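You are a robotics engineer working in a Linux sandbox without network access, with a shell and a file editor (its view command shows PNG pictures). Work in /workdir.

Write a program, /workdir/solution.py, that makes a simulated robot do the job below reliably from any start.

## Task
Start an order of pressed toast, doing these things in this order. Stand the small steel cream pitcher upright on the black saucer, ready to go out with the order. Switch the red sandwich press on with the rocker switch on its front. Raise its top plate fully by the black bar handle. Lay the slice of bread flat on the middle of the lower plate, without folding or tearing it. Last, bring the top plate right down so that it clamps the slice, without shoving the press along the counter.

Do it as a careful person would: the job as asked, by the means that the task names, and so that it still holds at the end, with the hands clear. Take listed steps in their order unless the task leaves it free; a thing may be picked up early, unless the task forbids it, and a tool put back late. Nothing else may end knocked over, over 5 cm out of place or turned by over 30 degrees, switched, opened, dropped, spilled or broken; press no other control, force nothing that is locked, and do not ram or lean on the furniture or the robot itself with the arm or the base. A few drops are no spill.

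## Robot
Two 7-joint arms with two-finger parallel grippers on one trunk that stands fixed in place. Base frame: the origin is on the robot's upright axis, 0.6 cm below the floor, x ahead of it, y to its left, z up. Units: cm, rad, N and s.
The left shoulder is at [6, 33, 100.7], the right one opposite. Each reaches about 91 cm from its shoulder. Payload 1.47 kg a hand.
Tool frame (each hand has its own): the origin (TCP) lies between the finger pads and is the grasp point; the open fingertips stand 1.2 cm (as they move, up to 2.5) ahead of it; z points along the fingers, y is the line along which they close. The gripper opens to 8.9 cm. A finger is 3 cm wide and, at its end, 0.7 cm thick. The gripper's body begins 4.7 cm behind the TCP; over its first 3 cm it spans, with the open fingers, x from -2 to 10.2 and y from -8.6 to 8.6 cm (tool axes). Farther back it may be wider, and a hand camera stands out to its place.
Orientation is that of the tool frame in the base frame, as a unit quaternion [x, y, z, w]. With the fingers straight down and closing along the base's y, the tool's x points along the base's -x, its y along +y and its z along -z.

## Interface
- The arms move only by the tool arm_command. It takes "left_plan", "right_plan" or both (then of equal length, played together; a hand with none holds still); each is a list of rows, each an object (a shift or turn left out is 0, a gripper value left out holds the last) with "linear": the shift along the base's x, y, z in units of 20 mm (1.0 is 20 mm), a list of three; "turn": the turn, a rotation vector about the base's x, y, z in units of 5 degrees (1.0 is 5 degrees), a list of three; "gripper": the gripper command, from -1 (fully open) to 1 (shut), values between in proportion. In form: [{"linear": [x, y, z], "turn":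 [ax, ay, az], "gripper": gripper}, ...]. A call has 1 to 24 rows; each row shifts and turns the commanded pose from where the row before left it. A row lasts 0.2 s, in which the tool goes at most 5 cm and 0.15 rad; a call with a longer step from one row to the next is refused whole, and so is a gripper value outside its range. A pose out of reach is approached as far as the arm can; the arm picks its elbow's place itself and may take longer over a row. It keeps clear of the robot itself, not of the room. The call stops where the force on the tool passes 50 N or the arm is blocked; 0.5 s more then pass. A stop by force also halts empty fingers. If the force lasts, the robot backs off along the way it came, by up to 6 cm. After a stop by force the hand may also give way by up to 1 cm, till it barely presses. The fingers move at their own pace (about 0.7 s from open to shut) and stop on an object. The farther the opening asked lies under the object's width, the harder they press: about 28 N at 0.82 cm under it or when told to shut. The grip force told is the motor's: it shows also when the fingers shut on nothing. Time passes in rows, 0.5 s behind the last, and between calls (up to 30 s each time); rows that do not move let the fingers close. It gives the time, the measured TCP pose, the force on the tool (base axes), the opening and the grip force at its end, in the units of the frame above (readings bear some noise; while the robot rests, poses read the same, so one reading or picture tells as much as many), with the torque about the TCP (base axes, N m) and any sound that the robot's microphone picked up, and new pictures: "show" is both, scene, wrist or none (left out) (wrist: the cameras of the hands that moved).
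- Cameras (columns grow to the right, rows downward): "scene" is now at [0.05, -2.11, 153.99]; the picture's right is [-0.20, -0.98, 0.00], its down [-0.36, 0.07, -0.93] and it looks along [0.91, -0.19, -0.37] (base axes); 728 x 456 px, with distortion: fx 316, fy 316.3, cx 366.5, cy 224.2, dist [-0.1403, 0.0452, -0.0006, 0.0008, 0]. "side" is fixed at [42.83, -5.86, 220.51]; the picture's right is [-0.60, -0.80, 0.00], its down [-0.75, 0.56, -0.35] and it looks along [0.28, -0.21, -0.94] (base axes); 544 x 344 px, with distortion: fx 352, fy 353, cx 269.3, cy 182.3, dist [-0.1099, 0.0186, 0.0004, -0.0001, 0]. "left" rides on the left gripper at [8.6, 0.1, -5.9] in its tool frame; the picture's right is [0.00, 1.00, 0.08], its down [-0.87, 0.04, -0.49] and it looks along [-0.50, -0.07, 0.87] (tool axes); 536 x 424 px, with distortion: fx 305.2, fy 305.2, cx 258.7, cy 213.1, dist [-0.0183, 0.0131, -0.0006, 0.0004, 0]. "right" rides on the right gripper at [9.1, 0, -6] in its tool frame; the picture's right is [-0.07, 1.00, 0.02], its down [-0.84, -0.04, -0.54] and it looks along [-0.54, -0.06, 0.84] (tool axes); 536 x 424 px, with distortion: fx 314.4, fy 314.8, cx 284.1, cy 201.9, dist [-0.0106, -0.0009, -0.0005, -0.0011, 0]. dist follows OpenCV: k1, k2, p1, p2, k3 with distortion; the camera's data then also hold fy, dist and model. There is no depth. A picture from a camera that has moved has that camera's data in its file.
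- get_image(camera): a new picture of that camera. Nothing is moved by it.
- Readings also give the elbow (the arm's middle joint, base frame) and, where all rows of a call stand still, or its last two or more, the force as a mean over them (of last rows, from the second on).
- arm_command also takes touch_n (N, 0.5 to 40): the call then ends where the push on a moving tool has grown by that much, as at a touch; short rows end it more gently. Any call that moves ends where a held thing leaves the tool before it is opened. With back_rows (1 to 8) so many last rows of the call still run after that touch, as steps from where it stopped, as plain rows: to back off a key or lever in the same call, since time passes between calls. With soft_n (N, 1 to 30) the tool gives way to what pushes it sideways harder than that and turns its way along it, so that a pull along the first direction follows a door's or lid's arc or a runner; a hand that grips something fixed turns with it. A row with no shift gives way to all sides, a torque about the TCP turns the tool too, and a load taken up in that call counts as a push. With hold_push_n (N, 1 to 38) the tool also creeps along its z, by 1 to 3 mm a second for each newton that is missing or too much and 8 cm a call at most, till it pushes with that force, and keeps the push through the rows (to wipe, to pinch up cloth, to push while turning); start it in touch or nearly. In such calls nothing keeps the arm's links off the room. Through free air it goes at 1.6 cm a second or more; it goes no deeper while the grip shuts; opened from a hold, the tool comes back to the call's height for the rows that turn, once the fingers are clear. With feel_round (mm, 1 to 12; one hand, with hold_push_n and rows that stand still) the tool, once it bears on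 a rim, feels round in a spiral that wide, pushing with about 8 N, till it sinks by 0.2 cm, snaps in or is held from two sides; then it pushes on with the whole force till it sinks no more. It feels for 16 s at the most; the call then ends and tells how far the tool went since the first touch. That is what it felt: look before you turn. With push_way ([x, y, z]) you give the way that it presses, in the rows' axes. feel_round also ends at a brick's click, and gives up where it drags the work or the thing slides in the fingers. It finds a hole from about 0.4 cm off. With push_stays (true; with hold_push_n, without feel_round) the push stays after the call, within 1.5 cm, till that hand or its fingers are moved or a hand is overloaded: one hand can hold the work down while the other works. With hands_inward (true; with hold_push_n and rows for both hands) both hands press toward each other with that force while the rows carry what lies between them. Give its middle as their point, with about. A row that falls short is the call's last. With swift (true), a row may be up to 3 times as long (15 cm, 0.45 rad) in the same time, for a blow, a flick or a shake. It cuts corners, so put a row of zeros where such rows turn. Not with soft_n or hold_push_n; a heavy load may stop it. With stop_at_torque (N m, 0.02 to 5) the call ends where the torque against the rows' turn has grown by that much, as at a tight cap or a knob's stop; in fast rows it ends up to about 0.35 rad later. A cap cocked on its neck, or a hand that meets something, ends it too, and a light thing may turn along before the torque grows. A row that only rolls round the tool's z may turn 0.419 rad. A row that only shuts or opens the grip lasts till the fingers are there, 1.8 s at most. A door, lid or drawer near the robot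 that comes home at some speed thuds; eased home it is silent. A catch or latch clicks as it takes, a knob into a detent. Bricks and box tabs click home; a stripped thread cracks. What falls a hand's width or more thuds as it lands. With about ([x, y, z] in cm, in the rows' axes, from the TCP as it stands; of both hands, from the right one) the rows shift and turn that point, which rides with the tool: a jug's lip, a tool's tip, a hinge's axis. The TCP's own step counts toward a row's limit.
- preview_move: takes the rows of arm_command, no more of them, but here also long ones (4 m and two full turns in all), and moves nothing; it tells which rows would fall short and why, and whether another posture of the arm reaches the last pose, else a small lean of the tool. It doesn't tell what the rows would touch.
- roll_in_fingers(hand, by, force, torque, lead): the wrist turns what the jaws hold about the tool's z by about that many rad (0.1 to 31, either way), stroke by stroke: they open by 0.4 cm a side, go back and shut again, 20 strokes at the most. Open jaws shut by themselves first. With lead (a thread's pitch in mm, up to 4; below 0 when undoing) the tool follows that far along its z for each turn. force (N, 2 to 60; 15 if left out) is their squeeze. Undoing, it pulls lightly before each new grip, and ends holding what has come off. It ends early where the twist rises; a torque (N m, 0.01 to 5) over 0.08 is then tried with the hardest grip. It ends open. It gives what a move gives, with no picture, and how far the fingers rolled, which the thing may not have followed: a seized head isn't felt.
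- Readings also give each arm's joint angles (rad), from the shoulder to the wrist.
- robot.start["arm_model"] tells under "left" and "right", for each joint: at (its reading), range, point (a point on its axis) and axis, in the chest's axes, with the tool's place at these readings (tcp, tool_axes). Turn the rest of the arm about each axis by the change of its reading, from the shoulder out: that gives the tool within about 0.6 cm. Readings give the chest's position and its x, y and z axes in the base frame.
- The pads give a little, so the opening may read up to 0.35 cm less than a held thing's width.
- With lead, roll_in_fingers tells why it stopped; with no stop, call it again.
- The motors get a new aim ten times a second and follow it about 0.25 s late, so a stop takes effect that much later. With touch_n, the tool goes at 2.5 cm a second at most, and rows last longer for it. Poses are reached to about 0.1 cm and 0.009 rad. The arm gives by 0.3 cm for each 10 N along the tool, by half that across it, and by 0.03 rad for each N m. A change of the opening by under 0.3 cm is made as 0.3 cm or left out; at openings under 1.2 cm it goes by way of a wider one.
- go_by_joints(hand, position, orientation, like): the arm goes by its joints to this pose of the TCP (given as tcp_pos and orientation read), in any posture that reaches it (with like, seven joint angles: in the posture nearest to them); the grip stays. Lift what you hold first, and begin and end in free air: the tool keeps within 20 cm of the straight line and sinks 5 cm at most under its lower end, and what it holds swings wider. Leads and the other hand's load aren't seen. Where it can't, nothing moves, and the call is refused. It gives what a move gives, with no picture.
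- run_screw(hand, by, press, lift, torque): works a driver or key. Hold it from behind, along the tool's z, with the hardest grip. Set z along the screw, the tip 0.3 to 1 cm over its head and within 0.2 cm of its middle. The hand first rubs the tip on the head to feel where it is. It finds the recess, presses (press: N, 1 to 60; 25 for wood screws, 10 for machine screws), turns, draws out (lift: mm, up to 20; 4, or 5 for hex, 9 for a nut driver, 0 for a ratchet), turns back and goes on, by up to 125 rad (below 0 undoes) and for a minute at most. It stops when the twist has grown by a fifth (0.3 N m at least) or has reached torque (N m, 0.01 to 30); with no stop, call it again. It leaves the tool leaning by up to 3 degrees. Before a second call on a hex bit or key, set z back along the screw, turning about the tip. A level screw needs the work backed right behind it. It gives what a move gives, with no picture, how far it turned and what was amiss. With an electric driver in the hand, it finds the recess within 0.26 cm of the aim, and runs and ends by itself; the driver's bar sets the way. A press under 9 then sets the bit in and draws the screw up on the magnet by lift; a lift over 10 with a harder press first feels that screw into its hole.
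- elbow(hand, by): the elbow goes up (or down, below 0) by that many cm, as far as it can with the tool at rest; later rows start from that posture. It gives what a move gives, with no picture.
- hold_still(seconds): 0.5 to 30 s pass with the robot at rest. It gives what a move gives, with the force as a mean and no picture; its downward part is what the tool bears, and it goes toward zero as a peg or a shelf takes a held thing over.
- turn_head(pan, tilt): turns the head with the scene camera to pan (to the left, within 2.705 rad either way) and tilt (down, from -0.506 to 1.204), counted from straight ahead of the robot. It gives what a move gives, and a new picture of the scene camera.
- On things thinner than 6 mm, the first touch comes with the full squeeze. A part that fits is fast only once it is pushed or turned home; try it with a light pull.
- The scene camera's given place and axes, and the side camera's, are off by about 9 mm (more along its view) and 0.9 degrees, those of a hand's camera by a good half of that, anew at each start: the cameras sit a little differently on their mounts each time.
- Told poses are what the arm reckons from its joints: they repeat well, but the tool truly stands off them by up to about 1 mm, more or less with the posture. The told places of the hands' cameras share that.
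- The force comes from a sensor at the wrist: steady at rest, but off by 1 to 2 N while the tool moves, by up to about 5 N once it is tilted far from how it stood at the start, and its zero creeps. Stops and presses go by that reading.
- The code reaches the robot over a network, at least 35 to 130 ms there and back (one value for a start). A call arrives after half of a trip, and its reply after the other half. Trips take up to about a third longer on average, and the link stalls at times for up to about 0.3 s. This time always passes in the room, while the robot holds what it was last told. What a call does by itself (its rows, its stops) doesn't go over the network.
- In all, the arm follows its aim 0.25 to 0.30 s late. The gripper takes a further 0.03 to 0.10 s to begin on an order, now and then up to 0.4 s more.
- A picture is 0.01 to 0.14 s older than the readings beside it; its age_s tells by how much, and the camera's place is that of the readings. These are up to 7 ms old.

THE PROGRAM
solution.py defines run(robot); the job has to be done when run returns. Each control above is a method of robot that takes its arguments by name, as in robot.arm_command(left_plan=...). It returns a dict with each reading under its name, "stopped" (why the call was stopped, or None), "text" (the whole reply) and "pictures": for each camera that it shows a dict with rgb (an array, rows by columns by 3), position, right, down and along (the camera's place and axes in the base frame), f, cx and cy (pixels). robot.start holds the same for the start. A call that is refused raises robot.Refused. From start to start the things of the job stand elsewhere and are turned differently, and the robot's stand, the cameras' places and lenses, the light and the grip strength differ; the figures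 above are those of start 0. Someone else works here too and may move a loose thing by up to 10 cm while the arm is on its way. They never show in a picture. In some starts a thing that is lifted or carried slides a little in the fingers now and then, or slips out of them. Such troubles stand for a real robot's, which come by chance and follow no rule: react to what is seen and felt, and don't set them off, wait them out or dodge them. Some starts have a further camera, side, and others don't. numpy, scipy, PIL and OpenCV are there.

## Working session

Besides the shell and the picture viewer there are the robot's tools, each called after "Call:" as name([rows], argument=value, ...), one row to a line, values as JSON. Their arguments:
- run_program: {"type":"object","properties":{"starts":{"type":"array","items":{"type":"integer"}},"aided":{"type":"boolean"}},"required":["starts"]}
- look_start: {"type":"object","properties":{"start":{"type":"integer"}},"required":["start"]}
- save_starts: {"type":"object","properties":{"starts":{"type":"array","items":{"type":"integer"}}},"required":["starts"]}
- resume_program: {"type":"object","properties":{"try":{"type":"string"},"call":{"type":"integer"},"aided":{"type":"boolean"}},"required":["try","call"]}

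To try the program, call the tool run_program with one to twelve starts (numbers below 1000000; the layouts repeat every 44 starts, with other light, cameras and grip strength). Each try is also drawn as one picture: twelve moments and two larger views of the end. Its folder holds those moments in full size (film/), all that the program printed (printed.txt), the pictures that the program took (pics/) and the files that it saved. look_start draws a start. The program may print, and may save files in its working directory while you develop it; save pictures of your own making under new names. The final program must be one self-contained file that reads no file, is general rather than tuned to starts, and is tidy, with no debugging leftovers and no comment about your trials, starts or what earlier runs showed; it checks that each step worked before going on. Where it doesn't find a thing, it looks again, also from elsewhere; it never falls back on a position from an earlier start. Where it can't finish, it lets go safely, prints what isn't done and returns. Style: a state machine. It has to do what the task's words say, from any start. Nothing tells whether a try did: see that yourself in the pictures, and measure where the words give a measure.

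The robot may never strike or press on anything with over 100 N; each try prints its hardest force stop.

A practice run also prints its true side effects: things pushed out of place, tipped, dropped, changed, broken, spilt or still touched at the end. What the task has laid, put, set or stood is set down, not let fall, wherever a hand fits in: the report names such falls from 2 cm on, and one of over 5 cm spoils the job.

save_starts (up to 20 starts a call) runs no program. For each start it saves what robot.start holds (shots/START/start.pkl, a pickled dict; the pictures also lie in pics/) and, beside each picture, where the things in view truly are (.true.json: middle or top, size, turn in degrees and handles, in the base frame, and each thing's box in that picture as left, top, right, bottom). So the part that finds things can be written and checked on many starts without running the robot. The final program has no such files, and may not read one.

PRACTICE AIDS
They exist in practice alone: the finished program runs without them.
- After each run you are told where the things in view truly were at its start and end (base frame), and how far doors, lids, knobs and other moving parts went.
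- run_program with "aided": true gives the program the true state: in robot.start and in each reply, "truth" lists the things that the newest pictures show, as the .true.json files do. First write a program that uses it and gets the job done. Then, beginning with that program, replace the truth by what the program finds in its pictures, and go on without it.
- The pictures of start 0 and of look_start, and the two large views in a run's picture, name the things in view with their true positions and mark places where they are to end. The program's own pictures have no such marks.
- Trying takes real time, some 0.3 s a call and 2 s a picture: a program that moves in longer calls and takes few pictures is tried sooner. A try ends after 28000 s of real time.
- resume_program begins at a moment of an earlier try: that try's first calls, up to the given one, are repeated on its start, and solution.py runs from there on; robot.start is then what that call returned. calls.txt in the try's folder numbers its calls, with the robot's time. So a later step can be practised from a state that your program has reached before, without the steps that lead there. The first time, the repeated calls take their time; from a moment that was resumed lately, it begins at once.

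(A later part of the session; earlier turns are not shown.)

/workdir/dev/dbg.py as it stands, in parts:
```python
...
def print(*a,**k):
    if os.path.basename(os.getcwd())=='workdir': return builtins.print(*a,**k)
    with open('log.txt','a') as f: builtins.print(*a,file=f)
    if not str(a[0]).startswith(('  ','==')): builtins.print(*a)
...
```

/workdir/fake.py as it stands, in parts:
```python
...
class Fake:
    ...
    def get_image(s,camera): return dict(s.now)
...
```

View /workdir/pics/m.png

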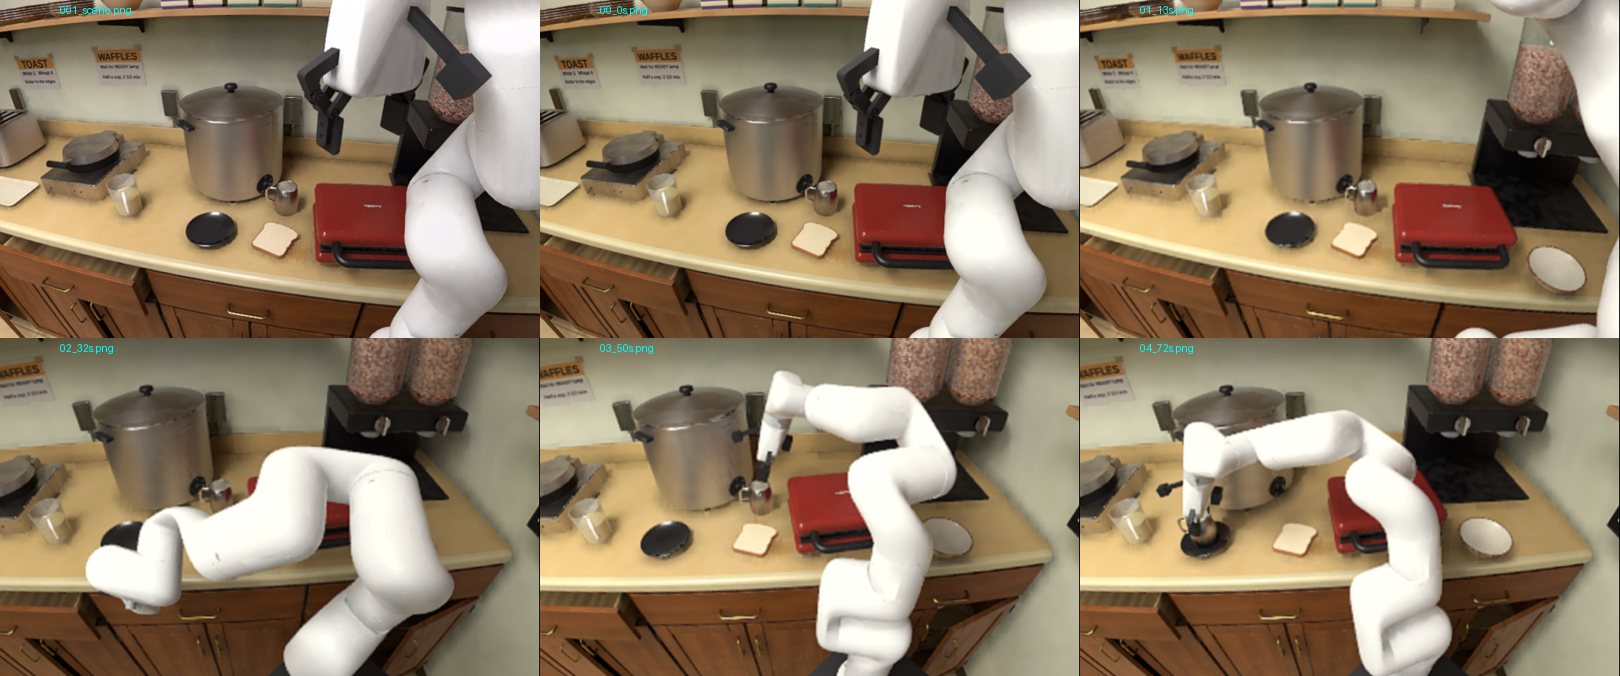

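```bash
cd /workdir && cmp solution.py final_v3.py && cmp final_v3.py runs/080_start39/solution.py && echo same && cat > solution.py <<'E'
def run(robot):
    s = robot.start
    for k in ("t", "right_tcp_pos", "right_orientation", "right_elbow", "left_tcp_pos"):
        print(k, s.get(k))
    r = robot.get_image(camera="scene")
    print([t["centre"] for t in r.get("truth", []) if t["name"] == "saucer"])
E
```

```text
same
```

Call:
resume_program(try="080_start39", call=10, aided=true)

```text
start 39: the program ran to its end; ended at 26 s after 1 calls; force stops 0; side effects: none; picture: runs/081_start39/film.png
truly, at the start (base frame, cm): cream pitcher middle [60.0, -42.4, 96.9], turned 49.0 degrees; saucer middle [60.3, -18.7, 93.4], turned -86.0 degrees; sandwich press plate middle [36.1, -56.3, 101.7], turned to -0.0 degrees (shut 0.0, open 100.0); slice of bread middle [48.5, -33.6, 93.0]
truly, at the end (base frame, cm): cream pitcher middle [60.0, -42.4, 96.9], turned 49.0 degrees; saucer middle [60.3, -18.7, 93.4], turned -86.0 degrees; sandwich press plate middle [36.1, -56.3, 101.7], turned to -0.0 degrees (shut 0.0, open 100.0); slice of bread middle [48.5, -33.6, 93.0]; soup drawer middle [54.1, -31.4, 77.1], slid to 0.0 (shut 0.0, open 34.0); soup kettle heat dial middle [67.1, -41.1, 97.6], turned to 210.0 degrees (shut 210.0, open 0.0); batter cup middle [81.1, 2.1, 97.9], turned -180.0 degrees; sandwich press middle [38.0, -57.5, 95.7], turned -123.0 degrees; soup kettle middle [84.2, -37.1, 107.4], turned -77.0 degrees
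truly, parts that move: sandwich press plate turns from 0 (shut) to 100 (open) degrees: -0 at the start, -0 to -0 on the way, -0 at the end; oat ring knob turns from 0 (shut) to 300 (open) degrees: 0 at the start, 0 to 0 on the way, 0 at the end; soup drawer slides from 0 (shut) to 340 (open) mm: 0 at the start, 0 to 0 on the way, 0 at the end; soup kettle heat dial turns from 210 (shut) to 0 (open) degrees: 210 at the start, 210 to 210 on the way, 210 at the end
t 25.8
right_tcp_pos [45.35, -15.55, 102.32]
right_orientation [0.88, 0.423, 0.094, 0.196]
right_elbow [0.61, -29.79, 129.82]
left_tcp_pos [46.5, 37.1, 107.85]
[[60.3, -18.7, 93.4]]
```

```bash
cd /workdir && cp solution.py dev/peek.py && cp final_v3.py solution.py && md5sum solution.py runs/080_start39/solution.py
```

```text
b5da29fa9c68293539354dc02719a0a5  solution.py
b5da29fa9c68293539354dc02719a0a5  runs/080_start39/solution.py
```

```bash
cd /workdir && cp dev/peek.py solution.py
```

```text
(no output)
```

Call:
resume_program(try="080_start39", call=12, aided=true)

```text
start 39: the program ran to its end; ended at 30 s after 1 calls; force stops 0; side effects: none; picture: runs/082_start39/film.png
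truly, at the start (base frame, cm): cream pitcher middle [60.0, -42.4, 96.9], turned 49.0 degrees; saucer middle [60.3, -18.7, 93.4], turned -86.0 degrees; sandwich press plate middle [36.1, -56.3, 101.7], turned to -0.0 degrees (shut 0.0, open 100.0); slice of bread middle [48.5, -33.6, 93.0]
truly, at the end (base frame, cm): cream pitcher middle [60.0, -42.4, 96.9], turned 49.0 degrees; saucer middle [65.3, -13.9, 93.4], turned -88.0 degrees; sandwich press plate middle [36.1, -56.3, 101.7], turned to -0.0 degrees (shut 0.0, open 100.0); slice of bread middle [48.5, -33.6, 93.0]; soup drawer middle [54.1, -31.4, 77.1], slid to 0.0 (shut 0.0, open 34.0); soup kettle heat dial middle [67.1, -41.1, 97.6], turned to 210.0 degrees (shut 210.0, open 0.0); batter cup middle [81.1, 2.1, 97.9], turned -180.0 degrees; sandwich press middle [38.0, -57.5, 95.7], turned -123.0 degrees; soup kettle middle [84.2, -37.1, 107.4], turned -77.0 degrees
truly, parts that move: sandwich press plate turns from 0 (shut) to 100 (open) degrees: -0 at the start, -0 to -0 on the way, -0 at the end; sandwich press switch turns from -7 (shut) to 7 (open) degrees: -7 at the start, -7 to -7 on the way, -7 at the end; soup drawer slides from 0 (shut) to 340 (open) mm: 0 at the start, 0 to 0 on the way, 0 at the end; soup kettle heat dial turns from 210 (shut) to 0 (open) degrees: 210 at the start, 210 to 210 on the way, 210 at the end
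t 29.6
right_tcp_pos [47.33, -17.14, 94.67]
right_orientation [0.881, 0.421, 0.094, 0.196]
right_elbow [4.51, -29.79, 130.32]
left_tcp_pos [46.51, 37.06, 107.84]
[[65.3, -13.9, 93.4]]
```

```bash
cd /workdir && cp final_v3.py solution.py && md5sum solution.py runs/080_start39/solution.py
```

```text
b5da29fa9c68293539354dc02719a0a5  solution.py
b5da29fa9c68293539354dc02719a0a5  runs/080_start39/solution.py
```

```bash
cd /workdir && cmp solution.py runs/080_start34/solution.py && echo "final file = tested file" && python - <<'E'
from PIL import Image, ImageDraw
import glob
im=Image.new('RGB',(400*4,250*2))
for r,n in enumerate((37,40)):
    for i,f in enumerate(sorted(glob.glob(f'runs/080_start{n}/film/*.png'))[4:8]):
        t=Image.open(f).convert('RGB').resize((400,250)); ImageDraw.Draw(t).text((60,4),f"{n} "+f.split('/')[-1],fill='cyan'); im.paste(t,(400*i,250*r))
im.save('pics/m.png')
E
```

```text
final file = tested file
```

View /workdir/pics/m.png

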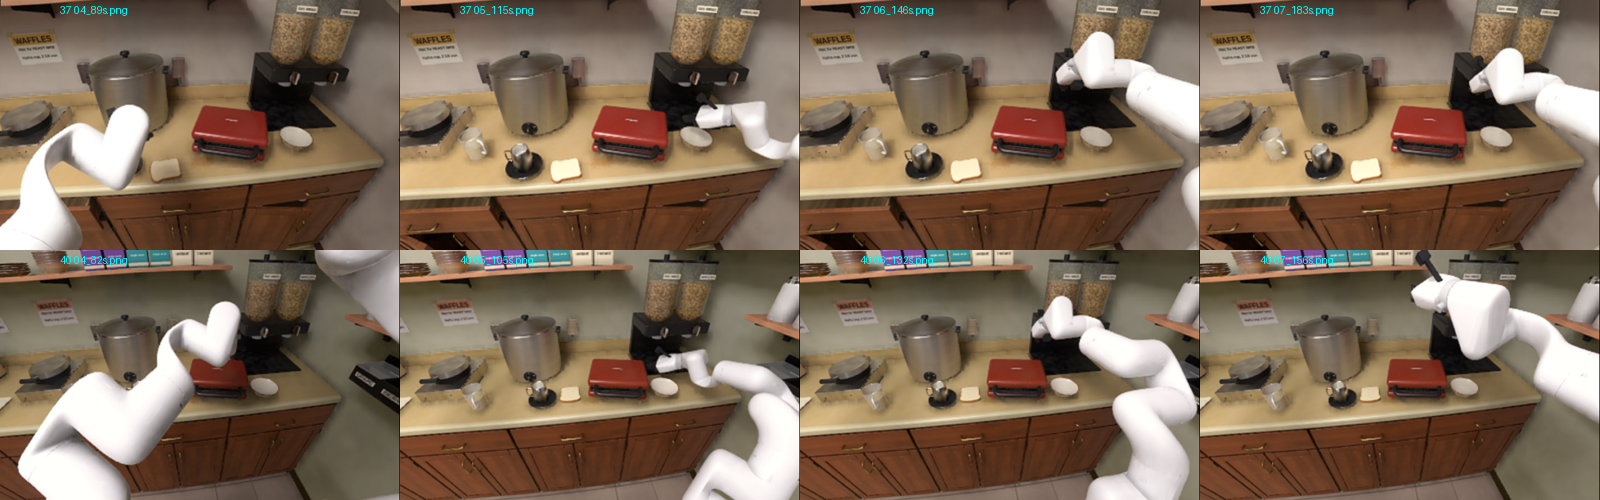

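```bash
cd /workdir && cmp solution.py runs/080_start34/solution.py && python3 -m py_compile solution.py && echo "final file = tested file"
```

```text
final file = tested file
```

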